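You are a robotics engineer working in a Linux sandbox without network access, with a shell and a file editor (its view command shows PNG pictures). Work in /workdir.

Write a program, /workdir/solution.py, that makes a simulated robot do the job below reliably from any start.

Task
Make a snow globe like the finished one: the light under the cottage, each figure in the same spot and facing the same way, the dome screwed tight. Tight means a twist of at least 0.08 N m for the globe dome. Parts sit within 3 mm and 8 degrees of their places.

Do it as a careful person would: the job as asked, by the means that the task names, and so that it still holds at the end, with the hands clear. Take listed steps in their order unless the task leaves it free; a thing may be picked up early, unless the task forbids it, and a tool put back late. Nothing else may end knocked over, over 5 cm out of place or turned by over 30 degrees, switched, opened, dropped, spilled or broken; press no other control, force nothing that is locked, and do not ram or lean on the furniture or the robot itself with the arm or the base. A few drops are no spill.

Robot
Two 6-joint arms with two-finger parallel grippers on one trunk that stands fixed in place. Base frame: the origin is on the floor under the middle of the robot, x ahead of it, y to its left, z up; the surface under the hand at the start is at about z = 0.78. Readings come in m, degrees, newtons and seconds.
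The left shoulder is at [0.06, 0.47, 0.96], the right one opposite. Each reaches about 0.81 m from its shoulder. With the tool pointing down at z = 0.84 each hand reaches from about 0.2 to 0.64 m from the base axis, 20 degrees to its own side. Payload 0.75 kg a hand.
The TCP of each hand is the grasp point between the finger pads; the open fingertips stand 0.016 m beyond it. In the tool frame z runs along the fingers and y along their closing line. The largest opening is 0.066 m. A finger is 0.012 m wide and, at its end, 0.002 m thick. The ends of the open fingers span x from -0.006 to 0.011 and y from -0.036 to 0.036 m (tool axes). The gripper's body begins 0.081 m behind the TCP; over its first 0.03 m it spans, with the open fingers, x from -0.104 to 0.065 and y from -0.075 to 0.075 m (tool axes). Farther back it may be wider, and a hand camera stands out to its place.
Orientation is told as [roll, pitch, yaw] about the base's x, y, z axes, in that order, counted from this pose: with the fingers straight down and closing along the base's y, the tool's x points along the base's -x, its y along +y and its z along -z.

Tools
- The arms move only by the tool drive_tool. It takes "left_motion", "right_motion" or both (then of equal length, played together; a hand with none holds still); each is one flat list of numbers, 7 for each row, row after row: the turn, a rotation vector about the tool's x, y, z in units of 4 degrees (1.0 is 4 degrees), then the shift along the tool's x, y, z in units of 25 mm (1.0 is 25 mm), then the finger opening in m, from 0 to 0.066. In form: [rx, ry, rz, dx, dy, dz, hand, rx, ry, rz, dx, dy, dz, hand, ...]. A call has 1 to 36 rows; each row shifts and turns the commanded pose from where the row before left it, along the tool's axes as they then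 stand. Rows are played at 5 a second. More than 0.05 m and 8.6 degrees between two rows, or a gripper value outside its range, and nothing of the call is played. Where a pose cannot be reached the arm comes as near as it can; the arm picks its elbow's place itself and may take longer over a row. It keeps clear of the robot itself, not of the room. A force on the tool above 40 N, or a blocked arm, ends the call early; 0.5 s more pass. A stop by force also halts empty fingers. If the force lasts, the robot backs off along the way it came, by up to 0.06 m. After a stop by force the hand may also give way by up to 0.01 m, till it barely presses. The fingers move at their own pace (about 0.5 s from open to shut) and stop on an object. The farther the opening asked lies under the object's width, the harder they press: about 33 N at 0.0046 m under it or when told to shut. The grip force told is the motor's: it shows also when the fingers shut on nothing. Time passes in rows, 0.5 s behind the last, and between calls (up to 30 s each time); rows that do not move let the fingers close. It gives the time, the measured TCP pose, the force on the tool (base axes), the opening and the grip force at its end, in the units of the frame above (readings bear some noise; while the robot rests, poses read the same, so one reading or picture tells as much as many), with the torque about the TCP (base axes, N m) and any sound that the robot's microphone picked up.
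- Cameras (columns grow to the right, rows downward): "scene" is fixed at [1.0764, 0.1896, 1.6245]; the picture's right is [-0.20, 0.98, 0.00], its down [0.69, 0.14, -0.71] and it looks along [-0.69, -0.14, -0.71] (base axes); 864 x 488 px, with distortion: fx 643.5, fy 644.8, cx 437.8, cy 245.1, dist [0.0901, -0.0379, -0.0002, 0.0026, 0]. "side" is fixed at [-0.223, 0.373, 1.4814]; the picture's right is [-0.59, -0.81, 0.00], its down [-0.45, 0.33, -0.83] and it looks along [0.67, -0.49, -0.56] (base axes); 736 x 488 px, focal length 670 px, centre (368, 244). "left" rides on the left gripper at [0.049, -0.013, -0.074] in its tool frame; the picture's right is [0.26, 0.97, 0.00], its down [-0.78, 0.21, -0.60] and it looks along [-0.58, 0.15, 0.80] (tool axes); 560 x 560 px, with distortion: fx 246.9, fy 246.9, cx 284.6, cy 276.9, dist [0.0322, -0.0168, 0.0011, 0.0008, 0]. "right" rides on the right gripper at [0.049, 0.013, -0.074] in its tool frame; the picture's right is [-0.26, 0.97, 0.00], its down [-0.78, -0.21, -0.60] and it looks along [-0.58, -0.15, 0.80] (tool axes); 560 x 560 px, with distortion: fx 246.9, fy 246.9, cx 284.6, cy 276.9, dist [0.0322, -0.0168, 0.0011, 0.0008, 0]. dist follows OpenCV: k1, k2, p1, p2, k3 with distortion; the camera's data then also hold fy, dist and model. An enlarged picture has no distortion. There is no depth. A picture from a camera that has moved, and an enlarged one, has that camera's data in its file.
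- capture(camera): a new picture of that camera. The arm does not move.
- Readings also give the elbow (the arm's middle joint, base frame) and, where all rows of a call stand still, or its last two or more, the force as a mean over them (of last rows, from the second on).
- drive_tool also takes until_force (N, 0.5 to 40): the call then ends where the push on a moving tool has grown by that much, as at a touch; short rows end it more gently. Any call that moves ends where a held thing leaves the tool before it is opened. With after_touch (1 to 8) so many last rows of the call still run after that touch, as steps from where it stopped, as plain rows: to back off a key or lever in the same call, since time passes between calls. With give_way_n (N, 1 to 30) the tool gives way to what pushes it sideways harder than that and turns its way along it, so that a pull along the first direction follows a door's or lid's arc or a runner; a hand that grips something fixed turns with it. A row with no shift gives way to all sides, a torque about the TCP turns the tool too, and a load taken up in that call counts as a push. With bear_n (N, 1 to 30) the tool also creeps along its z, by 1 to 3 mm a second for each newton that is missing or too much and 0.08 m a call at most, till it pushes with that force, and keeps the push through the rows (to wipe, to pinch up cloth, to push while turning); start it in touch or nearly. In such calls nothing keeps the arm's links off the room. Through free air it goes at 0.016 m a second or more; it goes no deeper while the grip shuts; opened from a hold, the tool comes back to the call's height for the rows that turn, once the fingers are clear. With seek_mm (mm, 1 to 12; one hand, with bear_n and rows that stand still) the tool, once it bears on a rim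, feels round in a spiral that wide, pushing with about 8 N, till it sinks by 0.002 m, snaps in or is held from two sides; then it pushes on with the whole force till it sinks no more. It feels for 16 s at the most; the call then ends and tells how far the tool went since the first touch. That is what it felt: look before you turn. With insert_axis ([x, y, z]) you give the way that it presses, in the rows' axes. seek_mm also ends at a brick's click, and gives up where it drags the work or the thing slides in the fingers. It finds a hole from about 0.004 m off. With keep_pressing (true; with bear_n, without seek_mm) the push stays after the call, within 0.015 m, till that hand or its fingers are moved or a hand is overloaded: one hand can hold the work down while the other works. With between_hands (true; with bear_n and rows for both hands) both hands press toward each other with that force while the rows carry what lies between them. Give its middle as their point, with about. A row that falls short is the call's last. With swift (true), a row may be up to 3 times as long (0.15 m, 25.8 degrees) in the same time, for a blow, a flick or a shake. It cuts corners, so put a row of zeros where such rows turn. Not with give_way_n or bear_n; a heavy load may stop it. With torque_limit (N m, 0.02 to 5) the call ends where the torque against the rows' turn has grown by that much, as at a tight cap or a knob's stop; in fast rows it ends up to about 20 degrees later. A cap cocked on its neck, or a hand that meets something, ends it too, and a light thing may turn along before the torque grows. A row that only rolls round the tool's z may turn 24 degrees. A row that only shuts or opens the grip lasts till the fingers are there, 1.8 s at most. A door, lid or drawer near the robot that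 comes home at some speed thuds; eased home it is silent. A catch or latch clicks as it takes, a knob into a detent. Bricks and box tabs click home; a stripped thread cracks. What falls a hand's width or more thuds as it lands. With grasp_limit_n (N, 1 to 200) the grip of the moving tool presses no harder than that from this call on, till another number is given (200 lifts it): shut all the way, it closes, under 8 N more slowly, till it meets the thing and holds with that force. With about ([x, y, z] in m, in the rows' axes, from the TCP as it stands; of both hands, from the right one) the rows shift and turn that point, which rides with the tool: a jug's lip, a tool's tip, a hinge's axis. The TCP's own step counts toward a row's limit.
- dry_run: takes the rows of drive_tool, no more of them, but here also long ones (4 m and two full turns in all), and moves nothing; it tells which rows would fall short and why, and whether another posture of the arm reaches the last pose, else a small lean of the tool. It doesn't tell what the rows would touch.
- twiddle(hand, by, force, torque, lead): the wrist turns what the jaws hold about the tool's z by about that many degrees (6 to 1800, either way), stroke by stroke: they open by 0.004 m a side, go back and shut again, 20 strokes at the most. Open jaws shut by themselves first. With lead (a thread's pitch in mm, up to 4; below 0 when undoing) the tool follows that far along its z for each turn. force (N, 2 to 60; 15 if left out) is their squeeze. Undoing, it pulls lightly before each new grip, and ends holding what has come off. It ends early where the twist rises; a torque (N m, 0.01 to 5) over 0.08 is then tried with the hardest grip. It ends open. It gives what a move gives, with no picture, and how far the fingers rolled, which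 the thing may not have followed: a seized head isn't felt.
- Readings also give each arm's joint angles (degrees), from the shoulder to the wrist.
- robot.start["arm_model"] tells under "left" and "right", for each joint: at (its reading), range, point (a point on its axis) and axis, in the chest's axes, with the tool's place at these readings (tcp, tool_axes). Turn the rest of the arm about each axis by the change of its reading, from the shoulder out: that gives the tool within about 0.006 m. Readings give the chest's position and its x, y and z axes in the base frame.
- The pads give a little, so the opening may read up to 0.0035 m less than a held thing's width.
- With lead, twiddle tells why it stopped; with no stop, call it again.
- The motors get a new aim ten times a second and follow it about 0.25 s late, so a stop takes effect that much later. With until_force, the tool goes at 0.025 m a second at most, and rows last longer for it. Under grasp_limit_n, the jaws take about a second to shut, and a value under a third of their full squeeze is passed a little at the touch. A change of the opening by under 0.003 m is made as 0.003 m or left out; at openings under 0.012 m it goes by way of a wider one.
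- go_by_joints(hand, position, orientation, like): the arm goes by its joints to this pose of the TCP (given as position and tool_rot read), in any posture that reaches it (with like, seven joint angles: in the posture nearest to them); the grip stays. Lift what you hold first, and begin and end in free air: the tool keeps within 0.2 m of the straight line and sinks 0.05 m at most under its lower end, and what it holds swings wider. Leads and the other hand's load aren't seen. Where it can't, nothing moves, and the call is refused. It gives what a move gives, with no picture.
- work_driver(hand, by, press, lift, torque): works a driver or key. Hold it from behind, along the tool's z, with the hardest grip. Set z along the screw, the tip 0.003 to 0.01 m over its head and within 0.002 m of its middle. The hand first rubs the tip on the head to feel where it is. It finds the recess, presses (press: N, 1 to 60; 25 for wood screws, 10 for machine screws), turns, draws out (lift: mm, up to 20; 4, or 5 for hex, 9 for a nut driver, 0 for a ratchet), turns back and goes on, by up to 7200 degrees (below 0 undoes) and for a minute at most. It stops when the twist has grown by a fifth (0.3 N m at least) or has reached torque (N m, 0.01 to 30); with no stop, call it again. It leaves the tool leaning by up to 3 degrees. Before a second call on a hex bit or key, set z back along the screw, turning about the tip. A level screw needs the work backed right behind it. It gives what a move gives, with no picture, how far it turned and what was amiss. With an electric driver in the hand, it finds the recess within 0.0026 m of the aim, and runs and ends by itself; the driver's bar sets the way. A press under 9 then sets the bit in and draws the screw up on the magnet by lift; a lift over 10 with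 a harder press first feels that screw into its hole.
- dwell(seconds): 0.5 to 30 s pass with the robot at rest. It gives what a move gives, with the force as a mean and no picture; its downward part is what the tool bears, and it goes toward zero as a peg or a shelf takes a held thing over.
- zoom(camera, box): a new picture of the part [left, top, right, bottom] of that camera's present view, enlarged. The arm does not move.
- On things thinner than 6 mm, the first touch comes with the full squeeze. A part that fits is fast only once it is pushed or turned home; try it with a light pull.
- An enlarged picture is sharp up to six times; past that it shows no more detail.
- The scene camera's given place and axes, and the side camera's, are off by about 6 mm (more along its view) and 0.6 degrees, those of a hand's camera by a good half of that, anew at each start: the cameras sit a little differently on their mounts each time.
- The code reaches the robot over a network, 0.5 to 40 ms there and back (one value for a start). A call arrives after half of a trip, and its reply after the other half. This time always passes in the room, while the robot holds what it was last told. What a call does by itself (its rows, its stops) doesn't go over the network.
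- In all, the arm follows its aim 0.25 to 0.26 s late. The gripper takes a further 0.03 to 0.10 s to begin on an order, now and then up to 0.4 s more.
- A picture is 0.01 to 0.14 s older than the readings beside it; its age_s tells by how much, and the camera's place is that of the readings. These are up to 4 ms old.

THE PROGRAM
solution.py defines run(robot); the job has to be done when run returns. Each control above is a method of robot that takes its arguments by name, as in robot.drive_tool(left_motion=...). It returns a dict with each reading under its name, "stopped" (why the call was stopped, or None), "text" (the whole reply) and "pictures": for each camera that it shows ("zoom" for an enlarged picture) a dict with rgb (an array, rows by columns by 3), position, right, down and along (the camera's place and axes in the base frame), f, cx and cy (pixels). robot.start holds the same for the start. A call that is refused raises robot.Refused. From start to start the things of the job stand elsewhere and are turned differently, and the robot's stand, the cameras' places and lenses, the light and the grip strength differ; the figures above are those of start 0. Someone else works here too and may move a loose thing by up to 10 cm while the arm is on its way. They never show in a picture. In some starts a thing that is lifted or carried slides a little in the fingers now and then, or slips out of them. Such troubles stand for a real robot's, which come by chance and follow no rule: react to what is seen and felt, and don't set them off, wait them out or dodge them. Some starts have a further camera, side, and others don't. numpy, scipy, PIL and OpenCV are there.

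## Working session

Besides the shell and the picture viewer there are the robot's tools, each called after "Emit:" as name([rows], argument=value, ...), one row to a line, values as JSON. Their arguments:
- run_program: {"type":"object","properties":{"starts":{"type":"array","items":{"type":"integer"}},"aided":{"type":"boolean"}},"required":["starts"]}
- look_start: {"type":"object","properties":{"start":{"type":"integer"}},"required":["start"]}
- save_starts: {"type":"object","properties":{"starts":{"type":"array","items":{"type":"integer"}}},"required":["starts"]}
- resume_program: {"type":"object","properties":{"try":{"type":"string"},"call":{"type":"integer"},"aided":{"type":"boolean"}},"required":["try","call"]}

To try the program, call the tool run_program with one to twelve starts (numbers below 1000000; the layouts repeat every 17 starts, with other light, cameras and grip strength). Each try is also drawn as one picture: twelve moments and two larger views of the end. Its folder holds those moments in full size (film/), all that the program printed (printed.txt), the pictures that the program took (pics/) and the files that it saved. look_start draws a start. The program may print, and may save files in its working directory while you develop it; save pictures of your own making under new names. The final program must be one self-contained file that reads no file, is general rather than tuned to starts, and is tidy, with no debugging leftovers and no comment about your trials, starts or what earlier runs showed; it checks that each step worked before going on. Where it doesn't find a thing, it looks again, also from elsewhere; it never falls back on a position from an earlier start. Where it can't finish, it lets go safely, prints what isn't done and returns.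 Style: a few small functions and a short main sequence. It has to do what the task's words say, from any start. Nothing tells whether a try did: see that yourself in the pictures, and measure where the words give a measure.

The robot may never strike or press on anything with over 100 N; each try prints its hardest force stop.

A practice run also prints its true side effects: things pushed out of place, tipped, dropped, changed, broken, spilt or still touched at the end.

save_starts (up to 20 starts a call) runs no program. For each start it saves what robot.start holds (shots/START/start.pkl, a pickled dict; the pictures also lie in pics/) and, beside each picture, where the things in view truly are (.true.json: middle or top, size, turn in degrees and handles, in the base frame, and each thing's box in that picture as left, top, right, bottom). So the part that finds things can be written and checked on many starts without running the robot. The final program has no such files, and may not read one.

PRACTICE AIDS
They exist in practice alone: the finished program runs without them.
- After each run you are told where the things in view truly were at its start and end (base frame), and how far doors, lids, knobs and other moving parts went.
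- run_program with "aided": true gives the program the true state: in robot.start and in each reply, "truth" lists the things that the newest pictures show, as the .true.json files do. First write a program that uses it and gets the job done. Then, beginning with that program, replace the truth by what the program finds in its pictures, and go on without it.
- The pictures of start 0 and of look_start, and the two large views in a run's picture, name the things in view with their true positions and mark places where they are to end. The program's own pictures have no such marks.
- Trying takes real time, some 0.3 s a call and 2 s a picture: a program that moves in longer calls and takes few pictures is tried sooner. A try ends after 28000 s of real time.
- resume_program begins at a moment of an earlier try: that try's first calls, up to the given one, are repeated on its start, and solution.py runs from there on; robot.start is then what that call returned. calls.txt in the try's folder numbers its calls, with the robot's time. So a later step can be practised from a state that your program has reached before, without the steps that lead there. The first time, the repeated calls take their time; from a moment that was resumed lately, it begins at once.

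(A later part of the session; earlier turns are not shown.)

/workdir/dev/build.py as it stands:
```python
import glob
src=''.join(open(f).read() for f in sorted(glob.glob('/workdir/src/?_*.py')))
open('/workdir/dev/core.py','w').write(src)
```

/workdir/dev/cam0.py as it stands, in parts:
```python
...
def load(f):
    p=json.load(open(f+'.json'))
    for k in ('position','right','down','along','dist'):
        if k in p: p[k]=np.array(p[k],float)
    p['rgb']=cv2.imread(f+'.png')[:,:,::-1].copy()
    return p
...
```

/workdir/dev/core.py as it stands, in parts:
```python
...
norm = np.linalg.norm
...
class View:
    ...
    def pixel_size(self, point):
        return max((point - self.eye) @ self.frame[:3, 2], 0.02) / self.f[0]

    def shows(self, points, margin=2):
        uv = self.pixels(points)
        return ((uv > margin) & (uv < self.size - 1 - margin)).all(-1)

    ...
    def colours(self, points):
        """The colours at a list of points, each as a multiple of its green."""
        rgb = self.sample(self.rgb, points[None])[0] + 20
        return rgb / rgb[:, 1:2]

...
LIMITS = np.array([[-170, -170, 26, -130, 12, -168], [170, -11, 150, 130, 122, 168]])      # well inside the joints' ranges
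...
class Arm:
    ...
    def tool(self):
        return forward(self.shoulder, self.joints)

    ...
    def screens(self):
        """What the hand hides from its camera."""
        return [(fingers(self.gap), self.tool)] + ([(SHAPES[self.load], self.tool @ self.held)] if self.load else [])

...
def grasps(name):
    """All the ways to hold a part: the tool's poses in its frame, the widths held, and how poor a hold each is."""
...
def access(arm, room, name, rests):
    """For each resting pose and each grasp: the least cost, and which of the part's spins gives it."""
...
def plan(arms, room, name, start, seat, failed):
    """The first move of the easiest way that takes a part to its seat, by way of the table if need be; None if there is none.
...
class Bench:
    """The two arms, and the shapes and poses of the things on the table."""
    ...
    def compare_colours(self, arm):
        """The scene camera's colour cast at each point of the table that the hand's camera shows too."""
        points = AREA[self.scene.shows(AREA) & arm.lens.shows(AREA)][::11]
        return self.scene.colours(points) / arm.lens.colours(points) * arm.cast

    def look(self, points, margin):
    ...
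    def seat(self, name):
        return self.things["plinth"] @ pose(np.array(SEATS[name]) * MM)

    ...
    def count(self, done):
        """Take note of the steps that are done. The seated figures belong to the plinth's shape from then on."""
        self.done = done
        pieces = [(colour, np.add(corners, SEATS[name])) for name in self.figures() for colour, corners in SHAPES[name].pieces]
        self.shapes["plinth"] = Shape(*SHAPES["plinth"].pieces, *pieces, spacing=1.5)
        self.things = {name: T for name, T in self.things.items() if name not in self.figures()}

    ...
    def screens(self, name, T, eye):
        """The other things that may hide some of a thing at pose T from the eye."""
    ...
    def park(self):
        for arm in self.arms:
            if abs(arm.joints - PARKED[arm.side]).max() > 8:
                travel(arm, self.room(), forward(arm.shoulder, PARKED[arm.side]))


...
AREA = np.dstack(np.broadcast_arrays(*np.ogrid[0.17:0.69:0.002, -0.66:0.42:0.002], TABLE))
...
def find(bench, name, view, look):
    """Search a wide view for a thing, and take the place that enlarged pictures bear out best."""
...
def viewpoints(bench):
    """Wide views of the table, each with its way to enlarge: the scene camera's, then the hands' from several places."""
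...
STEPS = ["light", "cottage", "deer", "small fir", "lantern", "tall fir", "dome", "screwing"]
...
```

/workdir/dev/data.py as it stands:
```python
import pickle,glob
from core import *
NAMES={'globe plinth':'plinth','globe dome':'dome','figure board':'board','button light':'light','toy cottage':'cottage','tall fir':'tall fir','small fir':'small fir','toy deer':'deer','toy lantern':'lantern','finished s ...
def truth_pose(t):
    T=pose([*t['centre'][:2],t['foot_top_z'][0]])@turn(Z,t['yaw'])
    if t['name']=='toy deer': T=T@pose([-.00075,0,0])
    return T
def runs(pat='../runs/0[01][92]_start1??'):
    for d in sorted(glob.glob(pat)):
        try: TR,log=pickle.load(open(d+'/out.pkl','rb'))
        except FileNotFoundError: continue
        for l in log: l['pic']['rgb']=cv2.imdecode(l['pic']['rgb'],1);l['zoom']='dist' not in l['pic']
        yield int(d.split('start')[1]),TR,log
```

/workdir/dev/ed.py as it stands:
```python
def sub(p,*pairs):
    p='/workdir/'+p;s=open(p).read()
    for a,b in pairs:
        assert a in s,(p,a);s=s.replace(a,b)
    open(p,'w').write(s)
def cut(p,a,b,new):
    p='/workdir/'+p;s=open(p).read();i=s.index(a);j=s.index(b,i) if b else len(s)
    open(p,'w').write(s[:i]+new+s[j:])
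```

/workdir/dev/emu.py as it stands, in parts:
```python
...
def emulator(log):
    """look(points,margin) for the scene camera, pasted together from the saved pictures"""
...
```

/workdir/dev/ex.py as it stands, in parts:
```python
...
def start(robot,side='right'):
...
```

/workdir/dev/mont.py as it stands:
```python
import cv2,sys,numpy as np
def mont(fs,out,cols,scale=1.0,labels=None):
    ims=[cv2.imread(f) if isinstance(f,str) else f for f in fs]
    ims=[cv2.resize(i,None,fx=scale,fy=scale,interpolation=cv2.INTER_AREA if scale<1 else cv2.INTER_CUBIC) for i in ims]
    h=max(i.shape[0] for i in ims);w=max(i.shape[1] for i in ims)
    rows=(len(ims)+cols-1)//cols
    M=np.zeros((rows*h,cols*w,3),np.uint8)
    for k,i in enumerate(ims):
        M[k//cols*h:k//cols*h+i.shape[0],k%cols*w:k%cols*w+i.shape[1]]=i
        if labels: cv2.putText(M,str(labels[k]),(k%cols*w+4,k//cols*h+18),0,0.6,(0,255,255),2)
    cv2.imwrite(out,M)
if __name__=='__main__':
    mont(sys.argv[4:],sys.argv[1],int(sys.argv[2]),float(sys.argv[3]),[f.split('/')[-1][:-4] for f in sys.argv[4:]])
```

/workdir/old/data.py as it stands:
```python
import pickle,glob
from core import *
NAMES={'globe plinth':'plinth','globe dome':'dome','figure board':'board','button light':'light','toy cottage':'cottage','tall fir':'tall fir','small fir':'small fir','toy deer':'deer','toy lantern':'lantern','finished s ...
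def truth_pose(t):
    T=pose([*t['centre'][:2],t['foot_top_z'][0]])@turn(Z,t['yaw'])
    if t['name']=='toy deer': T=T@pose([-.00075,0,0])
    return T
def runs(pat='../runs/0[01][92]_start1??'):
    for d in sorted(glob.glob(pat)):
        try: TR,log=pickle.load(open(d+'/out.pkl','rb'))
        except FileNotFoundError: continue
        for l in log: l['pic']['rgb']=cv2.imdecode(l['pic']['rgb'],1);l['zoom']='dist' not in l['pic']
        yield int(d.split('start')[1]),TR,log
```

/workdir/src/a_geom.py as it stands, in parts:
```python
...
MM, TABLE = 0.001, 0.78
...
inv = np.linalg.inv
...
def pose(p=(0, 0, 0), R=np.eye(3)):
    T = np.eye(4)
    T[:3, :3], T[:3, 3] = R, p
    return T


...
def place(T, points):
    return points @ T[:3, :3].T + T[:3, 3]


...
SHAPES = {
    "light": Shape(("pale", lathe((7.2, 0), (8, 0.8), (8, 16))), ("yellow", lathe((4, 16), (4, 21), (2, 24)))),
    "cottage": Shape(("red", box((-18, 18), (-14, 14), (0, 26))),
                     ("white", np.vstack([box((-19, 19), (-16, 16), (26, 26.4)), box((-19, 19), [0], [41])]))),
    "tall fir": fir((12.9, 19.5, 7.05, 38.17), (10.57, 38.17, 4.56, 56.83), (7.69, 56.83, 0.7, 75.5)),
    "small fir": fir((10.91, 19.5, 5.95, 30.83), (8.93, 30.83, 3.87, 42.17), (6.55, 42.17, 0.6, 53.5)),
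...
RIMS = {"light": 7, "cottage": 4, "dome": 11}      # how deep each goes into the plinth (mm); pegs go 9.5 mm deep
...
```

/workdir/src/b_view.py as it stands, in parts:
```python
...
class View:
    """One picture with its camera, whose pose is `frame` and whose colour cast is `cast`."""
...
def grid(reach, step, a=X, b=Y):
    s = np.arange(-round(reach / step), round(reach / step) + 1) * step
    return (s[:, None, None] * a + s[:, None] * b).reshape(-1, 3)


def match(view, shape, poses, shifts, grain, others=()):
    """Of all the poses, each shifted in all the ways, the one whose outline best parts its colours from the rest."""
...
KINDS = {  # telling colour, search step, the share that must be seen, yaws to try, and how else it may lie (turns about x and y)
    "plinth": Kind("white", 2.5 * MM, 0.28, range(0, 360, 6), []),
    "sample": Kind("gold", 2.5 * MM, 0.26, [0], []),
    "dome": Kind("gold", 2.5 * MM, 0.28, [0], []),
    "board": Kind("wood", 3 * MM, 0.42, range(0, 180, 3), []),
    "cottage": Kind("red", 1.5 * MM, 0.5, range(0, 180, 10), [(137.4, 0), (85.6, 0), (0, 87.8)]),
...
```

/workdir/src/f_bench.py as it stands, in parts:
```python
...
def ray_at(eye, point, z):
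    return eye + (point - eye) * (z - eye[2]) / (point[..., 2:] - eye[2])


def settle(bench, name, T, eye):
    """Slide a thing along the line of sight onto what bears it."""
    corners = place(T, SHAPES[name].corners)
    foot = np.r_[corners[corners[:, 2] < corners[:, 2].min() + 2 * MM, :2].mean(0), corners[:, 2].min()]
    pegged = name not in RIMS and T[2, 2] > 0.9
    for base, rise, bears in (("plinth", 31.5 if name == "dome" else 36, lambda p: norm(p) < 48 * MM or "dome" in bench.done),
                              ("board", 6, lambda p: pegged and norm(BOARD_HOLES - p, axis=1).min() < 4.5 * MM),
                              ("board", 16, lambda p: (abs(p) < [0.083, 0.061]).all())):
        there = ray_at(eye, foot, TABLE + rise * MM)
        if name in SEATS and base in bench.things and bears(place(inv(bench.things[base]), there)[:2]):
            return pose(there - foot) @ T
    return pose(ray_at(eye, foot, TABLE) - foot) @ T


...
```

View /workdir/dev/m1.png

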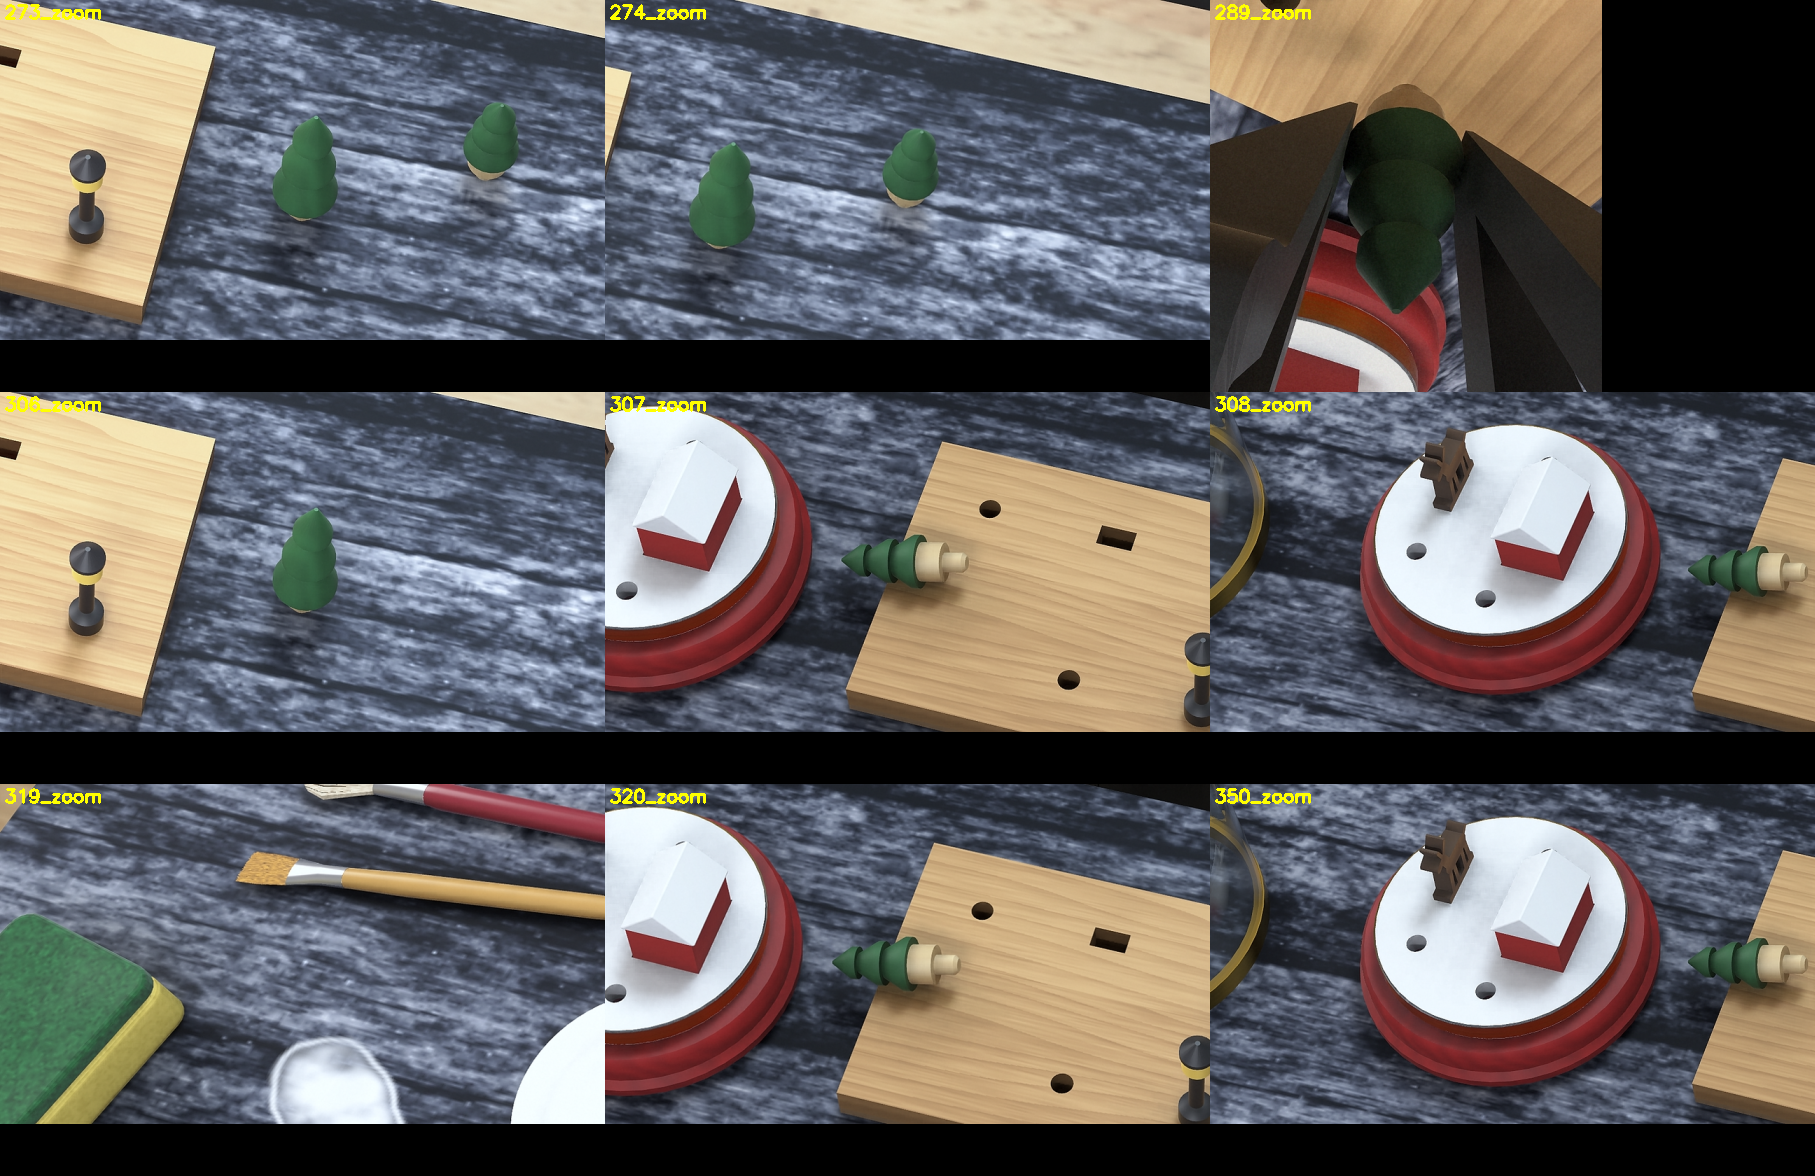

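```bash
cd /workdir/dev && cat emu.py; cat t17.py; sed -n 1,30p dv.py
```

```text
from dv import *
from data import *
def emulator(log):
    """look(points,margin) for the scene camera, pasted together from the saved pictures"""
    full=log[0]['pic'];scene=View(full);srcs=[full]+sorted([l['pic'] for l in log[1:] if l['cam']=='scene'],key=lambda p:p['f'])
    class R:
        n=0
        def zoom(self,camera,box):
            R.n+=1
            l,t,r,b=box;W,H=scene.size;s=W/(r-l);f=full['f']*s;cx,cy=(full['cx']-l)*s,(full['cy']-t)*s
            u,v=np.meshgrid(np.arange(W)+.5,np.arange(H)+.5);P=place(scene.frame,np.dstack([(u-cx)/f,(v-cy)/f,0*u+1]))
            out=None
            for p in srcs:
                if p is not full and s<1.6: break
                w=View({**p,'rgb':p['rgb'][:1,:1]});uv=w.pixels(P).astype(np.float32)-.5
                im=cv2.remap(p['rgb'],uv[...,0],uv[...,1],cv2.INTER_CUBIC)
                ok=(uv>1).all(2)&(uv<np.array(p['rgb'].shape[1::-1])-2).all(2)
                if out is None: out=im
                else: out[ok]=im[ok]
            return {'pictures':{'zoom':dict(rgb=out,f=f,cx=cx,cy=cy,**{k:full[k] for k in('position','right','down','along')})}}
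    return scene,(lambda points,margin:View(enlarged(R(),'scene',scene,points,margin))),R
if __name__=='__main__':
    for s,TR,log in runs():
        o=[]
        for l in log:
            if l['tag']=='figure board' and l['zoom']:
                v=View(l['pic']);T=truth_pose(TR['figure board'])
                P=place(T,grid(.04,.002).reshape(41,41,3)+[0,0,.016]);c=v.sample(v.rgb,P).reshape(-1,3);c=np.median(c[c.max(1)>0],0);L=np.log(c+8)
                o.append(f"{l['cam']} {L[0]-L[1]:.2f} {L[2]-L[1]:.2f} {c.max():.0f}")
        print(s,np.round(log[0]['pic']['position'],2),*o)
import sys,time,core
from emu import *
INV={v:k for k,v in NAMES.items()}
fits=[];wide=[];old=core.examine
def rf(b,n,v,*a):
    r=old(b,n,v,*a);(wide if v is view else fits).append((v,SHAPES[n],r[1],r[0]));return r
core.examine=rf
want=[int(a) for a in sys.argv[1:]];ims=[];labs=[]
for s,TR,log in runs():
    if want and s not in want: continue
    scene,look,R=emulator(log);o=[]
    b=Bench.__new__(Bench);b.things={};b.done=[];b.doubted=collections.defaultdict(list);b.shapes=SHAPES;b.robot=R();b.robot.start={'pictures':{'scene':log[0]['pic']}};b.scene=View(log[0]['pic']);r0=R();r0.start=pickle.load(open(f'../shots/{s}/start.pkl','rb'));b.cast=Bench(r0).cast;look=b.look;view,look=next(viewpoints(b));t0=time.process_time();ref=None
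    for n in KINDS:
        fits.clear();wide.clear();T=find(b,n,view,look);t=TR[INV[n]];q='/'.join(f'{max(f[3] for f in fits if f[0] is v)*100:.0f}' for v in dict.fromkeys(f[0] for f in fits))+'('+','.join(f'{x*100:.0f}' for x in sorted([f[3] for f in wide])[::-1][:2])+')'
        if T is None:
            o.append(f'{n[:3]} MISS {q}')
            for f in sorted(wide,key=lambda f:-f[3])[:2]+sorted(fits,key=lambda f:-f[3])[:1]: ims.append(draw(f[0],[(f[1],f[2])],size=300));labs.append(f'{s} {n} {f[3]:.2f}')
            continue
        b.things[n]=T;c=place(T,SHAPES[n].corners);z=c[:,2].min()-t['foot_top_z'][0];c=(c.min(0)+c.max(0))/2 if t['tilt']>10 else place(T,SHAPES[n].middle)
        d=(c-t['centre'])/MM;y=(heading(T[:,0])-t['yaw']+180)%360-180
        if n in('board',): y=(y+90)%180-90
        o.append(f"{n[:3]} "+(f"{d[0]:.0f},{d[1]:.0f} " if n in('plinth','light') or norm(d)>30 else '')+(f'DZ{z/MM:.0f} ' if abs(z)>2*MM else '')+(f'Y{y:.0f} ' if n not in(*ROUND,'sample') and abs(y)>3 else '')+(f"TILT{angle(T[:3,2],Z):.0f}/{t['tilt']} " if abs(angle(T[:3,2],Z)-t['tilt'])>4 else '')+q)
    print(s,f'{time.process_time()-t0:.0f}s',' | '.join(o),flush=True)
if ims: mont(ims[:20],f'm{1+(want[:1]>[107])}.png',5,1,labs)
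import json,pickle,glob
from core import *
from mont import mont
def load(f):
    p=json.load(open(f+'.json'));p['rgb']=cv2.imread(f+'.png')[:,:,::-1].copy()
    return p
def draw(view,items,others=(),crop=None,size=500,gamma=1):
    """items: [(shape,T)]; crop to them"""
    P=[s.outline(T,view.eye,others)[0] for s,T in items]
    uv=view.pixels(np.vstack(P))
    if crop is False: lo,w=np.zeros(2),view.size.max()
    else:
        lo,hi=uv.min(0).clip(0,view.size),uv.max(0).clip(0,view.size);w=(hi-lo).max()*1.2+10;lo=(lo+hi)/2-w/2
    s=size/w
    im=cv2.warpAffine((255*(view.rgb[:,:,::-1]/255)**gamma).astype(np.uint8),np.array([[s,0,-(lo[0]-.5)*s-.5],[0,s,-(lo[1]-.5)*s-.5]]),(size,size),flags=cv2.INTER_CUBIC)
    for u in (uv-lo)*s-.5: cv2.circle(im,tuple(np.round(u.clip(-999,9999)*16).astype(int)),10,(255,0,255),-1,cv2.LINE_AA,4)
    return im
def shift_search(view,shape,T,rng,others=()):
    o=shape.outline(T,view.eye,others);k=view.shows(o[0],-50);P,out=o[0][k][::2],o[1][k][::2]
    uv=view.pixels(P);n=unit(view.pixels(P+out*1e-4)-uv)
    d=((P-view.eye)@view.frame[:3,2]).mean();px=d/view.f[0]
    s=max(1.,0.25*MM/px)
    g=cv2.GaussianBlur(view.rgb,(0,0),s);b=np.sqrt(g.mean(2)+20)[...,None]
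    gx=cv2.Sobel(g,-1,1,0)/b;gy=cv2.Sobel(g,-1,0,1)/b
    r=np.arange(-rng/px,rng/px,1.5*s);D=np.stack(np.meshgrid(r,r),-1).reshape(-1,2)
    sc=[]
    for Dk in np.array_split(D,len(D)//2000+1):
        m=(uv[None]+Dk[:,None]-.5).astype(np.float32)
        e=norm(cv2.remap(gx,m[...,0],m[...,1],1)*n[:,:1]+cv2.remap(gy,m[...,0],m[...,1],1)*n[:,1:],axis=2)
        sc.append((e*e/(e*e+9)).mean(1))
```

Emit:
save_starts(starts=[330])

```text
shots/330: start.pkl, pics/000_scene.true.json, pics/000_right.true.json, pics/000_left.true.json, pics/000_side.true.json
```

```bash
cd /workdir/dev && cat > t63.py <<'E'
"""replay one survey of a recorded run offline: folder, start, first picture, last picture, done steps"""
import sys,time,core
from emu import *
folder,s,a,z=sys.argv[1],*map(int,sys.argv[2:5]);done=STEPS[:int(sys.argv[5])];name=STEPS[len(done)]
fs=[f[:-4] for f in sorted(glob.glob(f'../runs/{folder}/pics/*.png')) if a<=int(f.split('/')[-1][:3])<=z]
pics=[load(f) for f in fs];log=[dict(pic=p,cam='scene') for p in pics if np.allclose(p['position'],pics[0]['position'])]
scene,look,R=emulator(log);r=R();r.start=pickle.load(open(f'../shots/{s}/start.pkl','rb'));b=Bench(r);b.count(done)
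view,look=next(viewpoints(b));full=View(pics[0],b.cast)
for n in KINDS:
    if n in done: continue
    T=find(b,n,view,look)
    if T is None: print(n,'MISS');continue
    b.things[n]=T;print(n,T[:3,3].round(4),'low',place(T,SHAPES[n].corners)[:,2].min().round(4),'axis',T[:3,2].round(2),'still %.2f'%match(full,b.shapes[n],[T],grid(4*MM,MM),1.4*KINDS[n].grain,b.screens(n,T,full.eye))[0])
pickle.dump((b.things,done),open('t63.pkl','wb'))
room=b.room(name);holds,widths,poor=grasps(name)
for d in [(0,0),(1,0),(-1,0),(0,1),(0,-1)]:
    T=pose([d[0]*MM,d[1]*MM,0])@b.things[name]
    m=plan(b.arms,room,name,T,b.seat(name),[]);print(d,m and (m.arm.side,m.width,m.goal[:3,3].round(3),m.final),[int(np.isfinite(access(arm,room,name,[T])[0]).sum()) for arm in b.arms])
E
python3 t63.py 086_start330 330 298 321 3
```

```text
plinth [ 0.367  -0.1353  0.7804] low 0.78 axis [0.   0.01 1.  ] still 0.69
sample [ 0.3229 -0.5001  0.7804] low 0.78 axis [0.   0.01 1.  ] still 0.70
dome [ 0.393  -0.3089  0.7801] low 0.78 axis [0. 0. 1.] still 0.69
board [0.3523 0.0535 0.7805] low 0.78 axis [-0.01  0.    1.  ] still 0.67
tall fir [0.3505 0.1903 0.78  ] low 0.78 axis [ 0. -0.  1.] still 0.17
small fir [ 0.3435 -0.0046  0.7946] low 0.78 axis [ 0.12 -0.98 -0.17] still 0.76
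lantern [0.3876 0.1084 0.786 ] low 0.786 axis [-0.01 -0.    1.  ] still 0.40
(0, 0) None [0, 0]
(1, 0) None [0, 0]
(-1, 0) None [0, 0]
(0, 1) None [0, 0]
(0, -1) None [0, 0]
```

```bash
cd /workdir/dev && cat > /tmp/e.py <<'E'
from ed import *
sub('src/f_bench.py',('def settle(bench, name, T, eye):','''def in_board(bench, points):
    """Whether any of the points lies well inside the board."""
    board = bench.things.get("board")
    return board is not None and (abs(place(inv(board), points)) < [0.082, 0.06, 0.014]).all(1).any()


def settle(bench, name, T, eye):'''),
('''    pegged = name not in RIMS and T[2, 2] > 0.9
''','''    pegged = name not in RIMS and T[2, 2] > 0.9
    overhang = 12 * MM * in_board(bench, corners + ray_at(eye, foot, TABLE) - foot)
'''),
('lambda p: (abs(p) < [0.083, 0.061]).all()','lambda p: (abs(p) - overhang < [0.083, 0.061]).all()'))
E
PYTHONPATH=.:$PYTHONPATH python3 /tmp/e.py && python3 build.py && python3 t63.py 086_start330 330 298 321 3; cd ..; awk '$4=="capture"{printf "%s@%s ", $1, $2}' runs/084_start322/calls.txt
```

```text
plinth [ 0.367  -0.1353  0.7804] low 0.78 axis [0.   0.01 1.  ] still 0.69
sample [ 0.3229 -0.5001  0.7804] low 0.78 axis [0.   0.01 1.  ] still 0.70
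dome [ 0.393  -0.3089  0.7801] low 0.78 axis [0. 0. 1.] still 0.69
board [0.3523 0.0535 0.7805] low 0.78 axis [-0.01  0.    1.  ] still 0.67
tall fir [0.3505 0.1903 0.78  ] low 0.78 axis [ 0. -0.  1.] still 0.17
small fir [ 3.526e-01 -3.000e-04  8.105e-01] low 0.796 axis [ 0.12 -0.98 -0.17] still 0.66
lantern [0.3876 0.1084 0.786 ] low 0.786 axis [-0.01 -0.    1.  ] still 0.40
(0, 0) ('right', np.float64(0.0218), array([ 0.378, -0.002,  0.811]), np.False_) [22, 32]
(1, 0) ('right', np.float64(0.0218), array([ 0.378, -0.002,  0.811]), np.False_) [23, 32]
(-1, 0) ('right', np.float64(0.0218), array([ 0.378, -0.002,  0.811]), np.False_) [22, 32]
(0, 1) ('right', np.float64(0.0218), array([ 0.378, -0.002,  0.811]), np.False_) [23, 32]
(0, -1) ('right', np.float64(0.0218), array([ 0.378, -0.002,  0.811]), np.False_) [23, 32]
3@8.7 34@51.2 83@134.3 104@155.2 140@226.8 173@284.8 195@319.8 216@348.5 272@448.5 321@525.6 376@611.7 425@680.1 474@772.1 529@889.6 614@1029.9 
```

View /workdir/runs/084_start322/film.png

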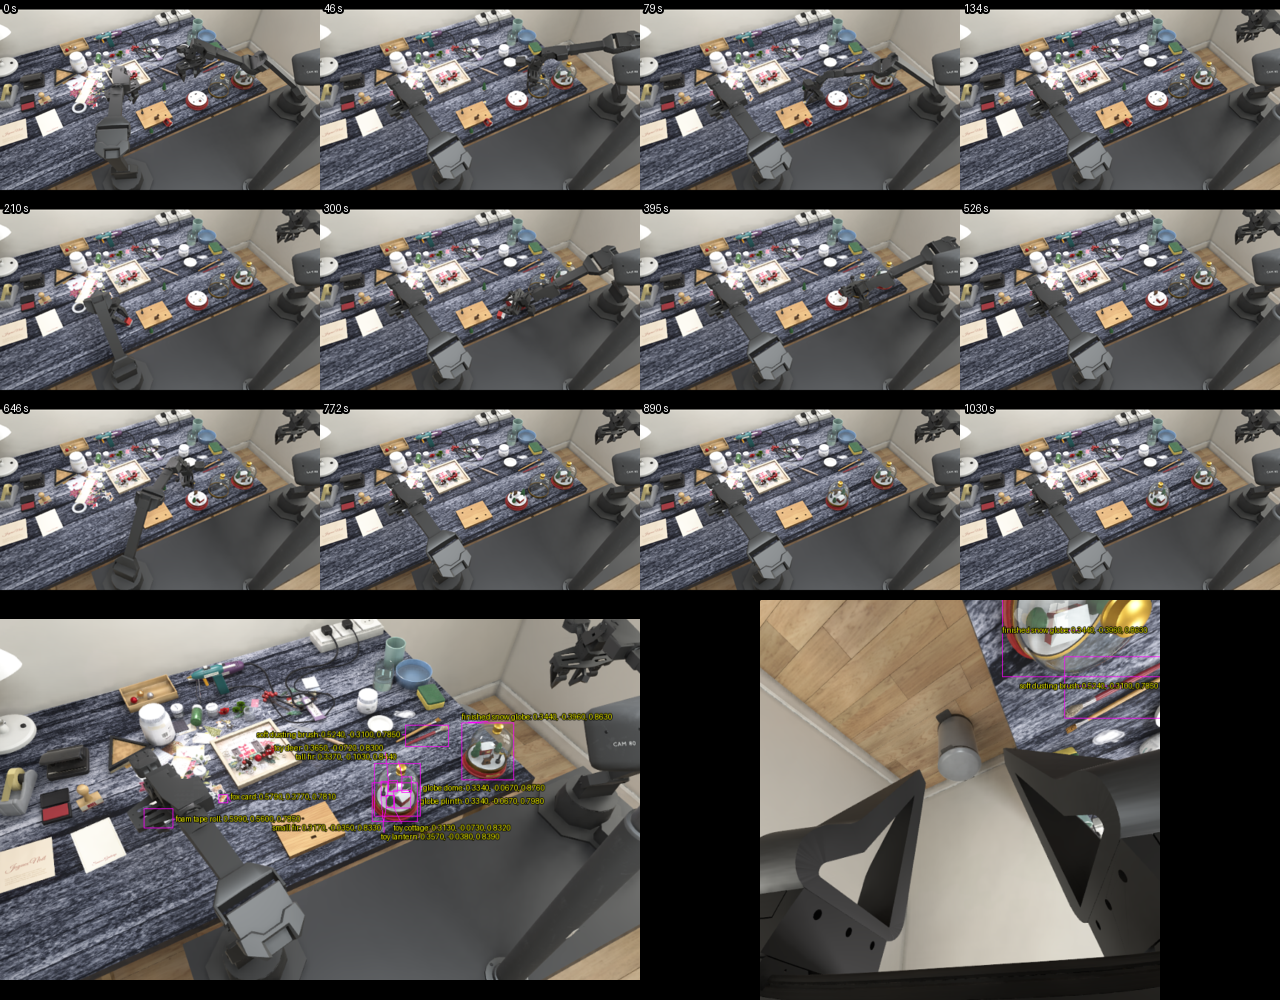

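```bash
cd /workdir/dev && cp core.py ../solution.py && cp core.py sol_087.py && timeout 550 python3 t17.py 2>&1 | awk '{n=gsub(/MISS|DZ|TILT| Y-?[0-9]/,"&"); if(n>0 || $0~/Error/) print substr($0,1,400); else printf "%s ok; ", $1}'
```

```text
102 ok; 103 ok; 104 ok; 105 ok; 106 ok; 107 ok; 108 ok; 110 ok; 113 ok; 114 ok; 116 ok; 117 34s pli 16,-6 69(72,48) | sam 61(65,65) | dom 65(68,19) | boa 92(86,38) | cot DZ11 90(79,43) | tal 74(63,33) | sma 81(70,15) | lan 86(82,32) | dee 78(65,41) | lig 20,-6 80(71,28)
118 43s pli -12,16 67(72,17) | sam -18,25 51(53,53) | dom 63(63,21) | boa 78(76,28) | cot DZ11 91(77,33) | tal 87(83,48) | sma 70(40,22) | lan 68/21/22/28(71,31) | dee 78(72,53) | lig -9,11 94(81,30)
```

Emit:
run_program(starts=[331,332,333,334])

```text
start 331: the program crashed; ended at 0 s after 0 calls; force stops 0; side effects: none; picture: runs/088_start331/film.png
truly, at the start (base frame, m): globe plinth middle [0.491, -0.079, 0.798], turned -86.0 degrees; button light middle [0.364, 0.091, 0.792], turned -138.0 degrees; toy cottage middle [0.511, 0.065, 0.816], turned 50.0 degrees; tall fir middle [0.615, 0.081, 0.818], turned 163.0 degrees; small fir middle [0.435, -0.216, 0.807], turned -156.0 degrees; toy deer middle [0.421, 0.117, 0.81], turned -91.0 degrees; toy lantern middle [0.492, 0.172, 0.819], turned -91.0 degrees; globe dome middle [0.528, -0.245, 0.85], turned 177.0 degrees; greeting card middle [0.68, 0.68, 0.78], turned -84.0 degrees; patterned paper sheet middle [0.7, 0.855, 0.78], its own corners [[0.64, 0.924, 0.78], [0.631, 0.795, 0.78], [0.76, 0.786, 0.78], [0.769, 0.915, 0.78]], 100% lying open; figure board middle [0.456, 0.118, 0.788], turned -91.0 degrees; finished snow globe middle [0.45, -0.431, 0.863], turned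 -71.0 degrees; foam tape roll middle [0.699, 0.51, 0.785], turned -90.0 degrees; soft dusting brush middle [0.624, -0.36, 0.785], turned -87.0 degrees
truly, at the end (base frame, m): globe plinth middle [0.491, -0.079, 0.798], turned -86.0 degrees; button light middle [0.364, 0.091, 0.792], turned -138.0 degrees; toy cottage middle [0.511, 0.065, 0.816], turned 50.0 degrees; tall fir middle [0.615, 0.081, 0.818], turned 163.0 degrees; small fir middle [0.435, -0.216, 0.807], turned -156.0 degrees; toy deer middle [0.421, 0.117, 0.81], turned -91.0 degrees; toy lantern middle [0.492, 0.172, 0.819], turned -91.0 degrees; globe dome middle [0.528, -0.245, 0.85], turned 177.0 degrees; greeting card middle [0.68, 0.68, 0.78], turned -84.0 degrees; patterned paper sheet middle [0.7, 0.855, 0.78], its own corners [[0.64, 0.924, 0.78], [0.631, 0.795, 0.78], [0.76, 0.786, 0.78], [0.769, 0.915, 0.78]], 100% lying open; figure board middle [0.456, 0.118, 0.788], turned -91.0 degrees; finished snow globe middle [0.45, -0.431, 0.863], turned -71.0 degrees; foam tape roll middle [0.699, 0.51, 0.785], turned -90.0 degrees; soft dusting brush middle [0.624, -0.36, 0.785], turned -87.0 degrees
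Traceback (most recent call last):
  File "solution.py", line 1444, in run
    bench, attempts = Bench(robot), collections.Counter()
                      ~~~~~^^^^^^^
  File "solution.py", line 807, in __init__
    self.cast = np.median(np.vstack([self.compare_colours(arm) for arm in self.arms]), 0)
                                     ~~~~~~~~~~~~~~~~~~~~^^^^^
  File "solution.py", line 815, in compare_colours
    return self.scene.colours(points) / arm.lens.colours(points) * arm.cast
           ~~~~~~~~~~~~~~~~~~^^^^^^^^
  File "solution.py", line 248, in colours
    rgb = self.sample(self.rgb, points[None])[0] + 20
          ~~~~~~~~~~~^^^^^^^^^^^^^^^^^^^^^^^^
  File "solution.py", line 244, in sample
    return cv2.remap(image, uv[..., 0], uv[..., 1], cv2.INTER_LINEAR, borderMode=border)
           ~~~~~~~~~^^^^^^^^^^^^^^^^^^^^^^^^^^^^^^^^^^^^^^^^^^^^^^^^^^^^^^^^^^^^^^^^^^^^
cv2.error: OpenCV(4.12.0) /io/opencv/modules/imgproc/src/imgwarp.cpp:1703: error: (-215:Assertion failed) !_map1.empty() in function 'remap'

start 332: the program ran to its end; ended at 964 s after 582 calls; force stops 0; side effects: none; picture: runs/088_start332/film.png
truly, at the start (base frame, m): globe plinth middle [0.454, -0.095, 0.798], turned -86.0 degrees; button light middle [0.486, 0.132, 0.792], turned -5.0 degrees; toy cottage middle [0.492, 0.195, 0.8], turned -84.0 degrees; tall fir middle [0.347, 0.251, 0.818], turned -164.0 degrees; small fir middle [0.321, -0.024, 0.807], turned -10.0 degrees; toy deer middle [0.365, 0.099, 0.81], turned -90.0 degrees; toy lantern middle [0.435, 0.155, 0.819], turned -90.0 degrees; globe dome middle [0.446, -0.275, 0.85], turned -111.0 degrees; figure board middle [0.4, 0.1, 0.788], turned -90.0 degrees; clear wrapper middle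 [0.637, 0.022, 0.785], its own corners [[0.603, 0.026, 0.78], [0.611, 0.002, 0.78], [0.67, 0.025, 0.78], [0.665, 0.039, 0.781]], 72% lying open; paste spatula middle [0.726, -0.056, 0.787], turned -147.0 degrees; finished snow globe middle [0.46, -0.457, 0.863], turned -95.0 degrees; soft dusting brush middle [0.574, -0.36, 0.785], turned -87.0 degrees; small sorting dish middle [0.675, -0.24, 0.793], turned -90.0 degrees; flat paintbrush middle [0.609, -0.35, 0.785], turned -82.0 degrees; fine paintbrush middle [0.7, 0.0, 0.783], turned 23.0 degrees
truly, at the end (base frame, m): globe plinth middle [0.455, -0.097, 0.798], turned -84.0 degrees; button light middle [0.476, -0.094, 0.817], turned 5.0 degrees; toy cottage middle [0.476, -0.094, 0.832], turned -84.0 degrees; tall fir middle [0.459, -0.06, 0.844], turned -144.0 degrees; small fir middle [0.466, -0.131, 0.833], turned 19.0 degrees; toy deer middle [0.425, -0.086, 0.83], turned -84.0 degrees; toy lantern middle [0.427, -0.121, 0.839], turned 23.0 degrees; globe dome middle [0.455, -0.097, 0.876], turned 164.0 degrees; finished snow globe middle [0.46, -0.457, 0.863], turned -95.0 degrees; soft dusting brush middle [0.574, -0.36, 0.785], turned -87.0 degrees; paper hat cutout middle [0.626, 0.428, 0.781], turned 101.0 degrees; foam tape roll middle [0.649, 0.51, 0.785], turned -90.0 degrees; plywood sledge shape middle [0.661, 0.442, 0.783], turned 70.0 degrees; flat paintbrush middle [0.609, -0.35, 0.785], turned -82.0 degrees; paper poinsettia middle [0.664, 0.445, 0.78], turned 63.0 degrees
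The snow globe is finished.

start 333: the program ran to its end; ended at 987 s after 639 calls; force stops 0; side effects: none; picture: runs/088_start333/film.png
truly, at the start (base frame, m): globe plinth middle [0.322, -0.198, 0.798], turned 2.0 degrees; button light middle [0.397, 0.151, 0.792], turned 161.0 degrees; toy cottage middle [0.264, 0.118, 0.8], turned -162.0 degrees; tall fir middle [0.467, -0.021, 0.818], turned 5.0 degrees; small fir middle [0.34, -0.09, 0.807], turned 153.0 degrees; toy deer middle [0.326, 0.028, 0.81], turned -83.0 degrees; toy lantern middle [0.388, 0.092, 0.819], turned -83.0 degrees; globe dome middle [0.351, -0.389, 0.85], turned -72.0 degrees; figure board middle [0.36, 0.033, 0.788], turned -83.0 degrees; soft dusting brush middle [0.524, -0.46, 0.785], turned -87.0 degrees; small sorting dish middle [0.625, -0.34, 0.793], turned -90.0 degrees; flat paintbrush middle [0.559, -0.45, 0.785], turned -82.0 degrees; paste spatula middle [0.676, -0.156, 0.787], turned -147.0 degrees; finished snow globe middle [0.366, -0.555, 0.863], turned -97.0 degrees; clear wrapper middle [0.587, -0.078, 0.785], its own corners [[0.553, -0.074, 0.78], [0.561, -0.099, 0.78], [0.62, -0.075, 0.78], [0.615, -0.061, 0.781]], 72% lying open; snow paint jar lid middle [0.73, -0.35, 0.838], turned -130.0 degrees
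truly, at the end (base frame, m): globe plinth middle [0.318, -0.201, 0.798], turned -8.0 degrees; button light middle [0.321, -0.179, 0.817], turned 52.0 degrees; toy cottage middle [0.321, -0.18, 0.832], turned -8.0 degrees; tall fir middle [0.284, -0.188, 0.844], turned -7.0 degrees; small fir middle [0.354, -0.198, 0.833], turned -140.0 degrees; toy deer middle [0.301, -0.227, 0.83], turned -8.0 degrees; toy lantern middle [0.335, -0.234, 0.839], turned -23.0 degrees; globe dome middle [0.318, -0.201, 0.876], turned 30.0 degrees; finished snow globe middle [0.366, -0.555, 0.863], turned -97.0 degrees; soft dusting brush middle [0.524, -0.46, 0.785], turned -87.0 degrees; flat paintbrush middle [0.559, -0.45, 0.785], turned -82.0 degrees; greeting card middle [0.58, 0.58, 0.78], turned -84.0 degrees; foam tape roll middle [0.599, 0.409, 0.785], turned -90.0 degrees; paper hat cutout middle [0.576, 0.328, 0.781], turned 101.0 degrees; sponge middle [0.67, -0.57, 0.796]
Trying again: the cottage faces the other way
Trying again: the right arm was stopped: stopped in row 3 (right hand): the held thing left the tool; the commanded pose is now the measured one
The snow globe is finished.

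start 334: the program ran to its end; ended at 777 s after 429 calls; force stops 0; side effects: none; picture: runs/088_start334/film.png
truly, at the start (base frame, m): globe plinth middle [0.352, -0.047, 0.798], turned -79.0 degrees; button light middle [0.253, 0.275, 0.792], turned -45.0 degrees; toy cottage middle [0.363, 0.119, 0.816], turned -133.0 degrees; tall fir middle [0.266, 0.146, 0.818], turned 27.0 degrees; small fir middle [0.499, 0.159, 0.807], turned -56.0 degrees; toy deer middle [0.315, 0.149, 0.81], turned -90.0 degrees; toy lantern middle [0.385, 0.205, 0.819], turned -90.0 degrees; globe dome middle [0.379, -0.213, 0.85], turned 11.0 degrees; figure board middle [0.35, 0.15, 0.788], turned -90.0 degrees; finished snow globe middle [0.412, -0.396, 0.863], turned -81.0 degrees; clear wrapper middle [0.587, 0.072, 0.785], its own corners [[0.553, 0.076, 0.78], [0.561, 0.051, 0.78], [0.62, 0.075, 0.78], [0.615, 0.089, 0.781]], 72% lying open; soft dusting brush middle [0.524, -0.31, 0.785], turned -87.0 degrees; paste spatula middle [0.676, -0.006, 0.787], turned -147.0 degrees
truly, at the end (base frame, m): globe plinth middle [0.351, -0.046, 0.798], turned -80.0 degrees; button light middle [0.373, -0.043, 0.817], turned 22.0 degrees; toy cottage middle [0.373, -0.042, 0.832], turned -81.0 degrees; tall fir middle [0.353, -0.01, 0.844], turned 131.0 degrees; small fir middle [0.365, -0.08, 0.833], turned 11.0 degrees; toy deer middle [0.321, -0.038, 0.83], turned -80.0 degrees; toy lantern middle [0.325, -0.073, 0.839], turned -18.0 degrees; globe dome middle [0.351, -0.046, 0.876], turned 145.0 degrees; finished snow globe middle [0.412, -0.396, 0.863], turned -81.0 degrees; paper hat cutout middle [0.576, 0.478, 0.781], turned 101.0 degrees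; foam tape roll middle [0.599, 0.559, 0.785], turned -90.0 degrees; plywood sledge shape middle [0.611, 0.492, 0.783], turned 70.0 degrees; paper poinsettia middle [0.614, 0.495, 0.78], turned 63.0 degrees; fox card middle [0.579, 0.377, 0.781], turned -48.0 degrees; soft dusting brush middle [0.524, -0.31, 0.785], turned -87.0 degrees; paper baubles cutout middle [0.627, 0.457, 0.782], turned -131.0 degrees
The snow globe is finished.
```

```bash
cd /workdir && d=runs/088_start331/pics; python3 dev/mont.py dev/m1.png 3 0.7 $d/000_scene.png $d/000_left.png $d/000_right.png; for c in scene left right; do python3 -c "import json;print(json.load(open('$d/000_$c.json'))['position'])"; done; cd dev; cp sol_084.py core.py; python3 t17.py 117 118 | cut -c1-130; python3 build.py; ls ../shots | tr '\n' ' '
```

```text
[1.2146, 0.9443, 1.8948]
[0.3733, 0.7571, 1.0569]
[0.2785, -0.1244, 1.1042]
117 29s pli 16,-6 69(72,48) | sam 61(65,65) | dom 65(68,19) | boa 92(86,38) | cot DZ11 90(79,43) | tal 74(63,33) | sma 81(70,15) |
118 33s pli -12,16 67(72,17) | sam -18,25 51(53,53) | dom 63(63,21) | boa 78(76,28) | cot DZ11 91(77,33) | tal 87(83,48) | sma 70(
0 1 10 1000 1001 1002 1003 102 103 104 105 106 107 108 11 110 113 114 116 117 118 12 13 14 15 16 17 18 19 2 20 2000 2001 2002 2003 2004 2005 2006 2007 2008 2009 2010 2011 2012 2013 2014 2015 2016 2017 2018 3 311 32 33 330 4 49 5 50 54321 54322 54323 6 7 777777 777778 777779 8 9 900001 900002 
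```

View /workdir/dev/m1.png

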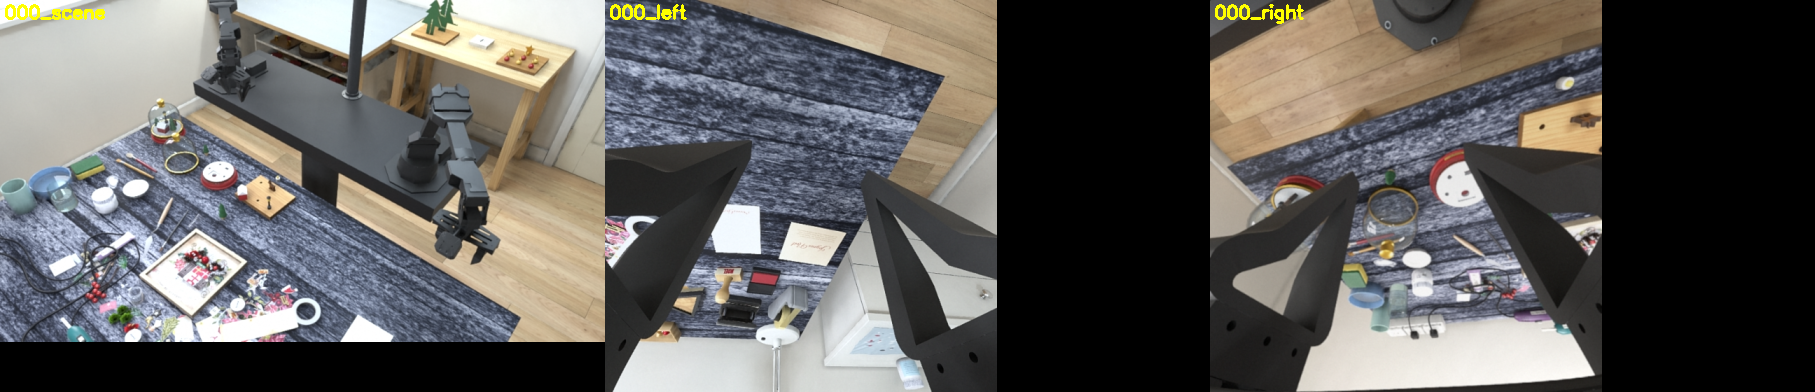

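Emit:
save_starts(starts=[331])

```text
shots/331: start.pkl, pics/000_scene.true.json, pics/000_right.true.json, pics/000_left.true.json, pics/000_side.true.json
```

```bash
cd /workdir/dev && cat > /tmp/e.py <<'E'
from ed import *
sub('src/f_bench.py',('''        self.cast = np.median(np.vstack([self.compare_colours(arm) for arm in self.arms]), 0)
''','''        neutral = np.ones((100, 3))                     # these votes decide where the cameras share little of their view
        self.cast = np.median(np.vstack([neutral, *map(self.compare_colours, self.arms)]), 0)
'''),
('''        points = AREA[self.scene.shows(AREA) & arm.lens.shows(AREA)][::11]
        return self.scene.colours(points) / arm.lens.colours(points) * arm.cast
''','''        points = AREA.reshape(-1, 3)[::11]
        casts = self.scene.colours(points) / arm.lens.colours(points) * arm.cast
        return casts[self.scene.shows(points) & arm.lens.shows(points)]
'''))
E
PYTHONPATH=.:$PYTHONPATH python3 /tmp/e.py && python3 build.py && cp core.py ../solution.py
cat > t64.py <<'E'
"""start-up code on saved starts: colour casts, start joints, and the rows that park the arms"""
import sys,glob,pickle,json,core
from core import *
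np.set_printoptions(precision=2,suppress=True,linewidth=200)
out=[]
for f in sorted(glob.glob('../shots/*/start.pkl'),key=lambda f:int(f.split('/')[2])):
    s=int(f.split('/')[2])
    class R:
        start=pickle.load(open(f,'rb'));worst=np.zeros(2)
        def drive_tool(self,**k):
            rows=np.reshape(list(k.values())[0],(-1,7));assert 1<=len(rows)<=36 and np.isfinite(rows).all()
            R.worst=np.maximum(R.worst,[4*norm(rows[:,:3],axis=1).max(),25*norm(rows[:,3:6],axis=1).max()]);return {**R.start,'stopped':None,'text':''}
    b=Bench(R());n=[len(b.compare_colours(a)) for a in b.arms]
    err=max(norm(a.tool[:3,3]-R.start[a.side+'_position']) for a in b.arms)/MM
    slack=min(np.minimum(a.read-LIMITS[0],LIMITS[1]-a.read).min() for a in b.arms);b.park()
    tr=json.load(open(f'../shots/{s}/pics/000_scene.true.json'))
    out.append([s,*n,sum(n),*np.log(b.cast)[::2],*np.log(b.arms[0].cast)[::2],*np.log(b.arms[1].cast)[::2],err,slack,*R.worst,min(a.tool[2,3] for a in b.arms),min(a.gap for a in b.arms),b.scene.shows(AREA).mean(),b.scene.pixel_size(np.array([.4,-.1,.78]))/MM,*b.scene.eye])
out=np.array(out);print(len(out),'starts')
for k,name in enumerate('nL nR n sceneR sceneB leftR leftB rightR rightB fkerr slack rowdeg rowmm z gap cover mmpx ex ey ez'.split(),1):
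    c=out[:,k];print(f'{name:7s}',np.percentile(c,[0,5,50,95,100]),'min at',int(out[c.argmin(),0]),'max at',int(out[c.argmax(),0]))
np.save('t64.npy',out)
E
```

```text
(no output)
```

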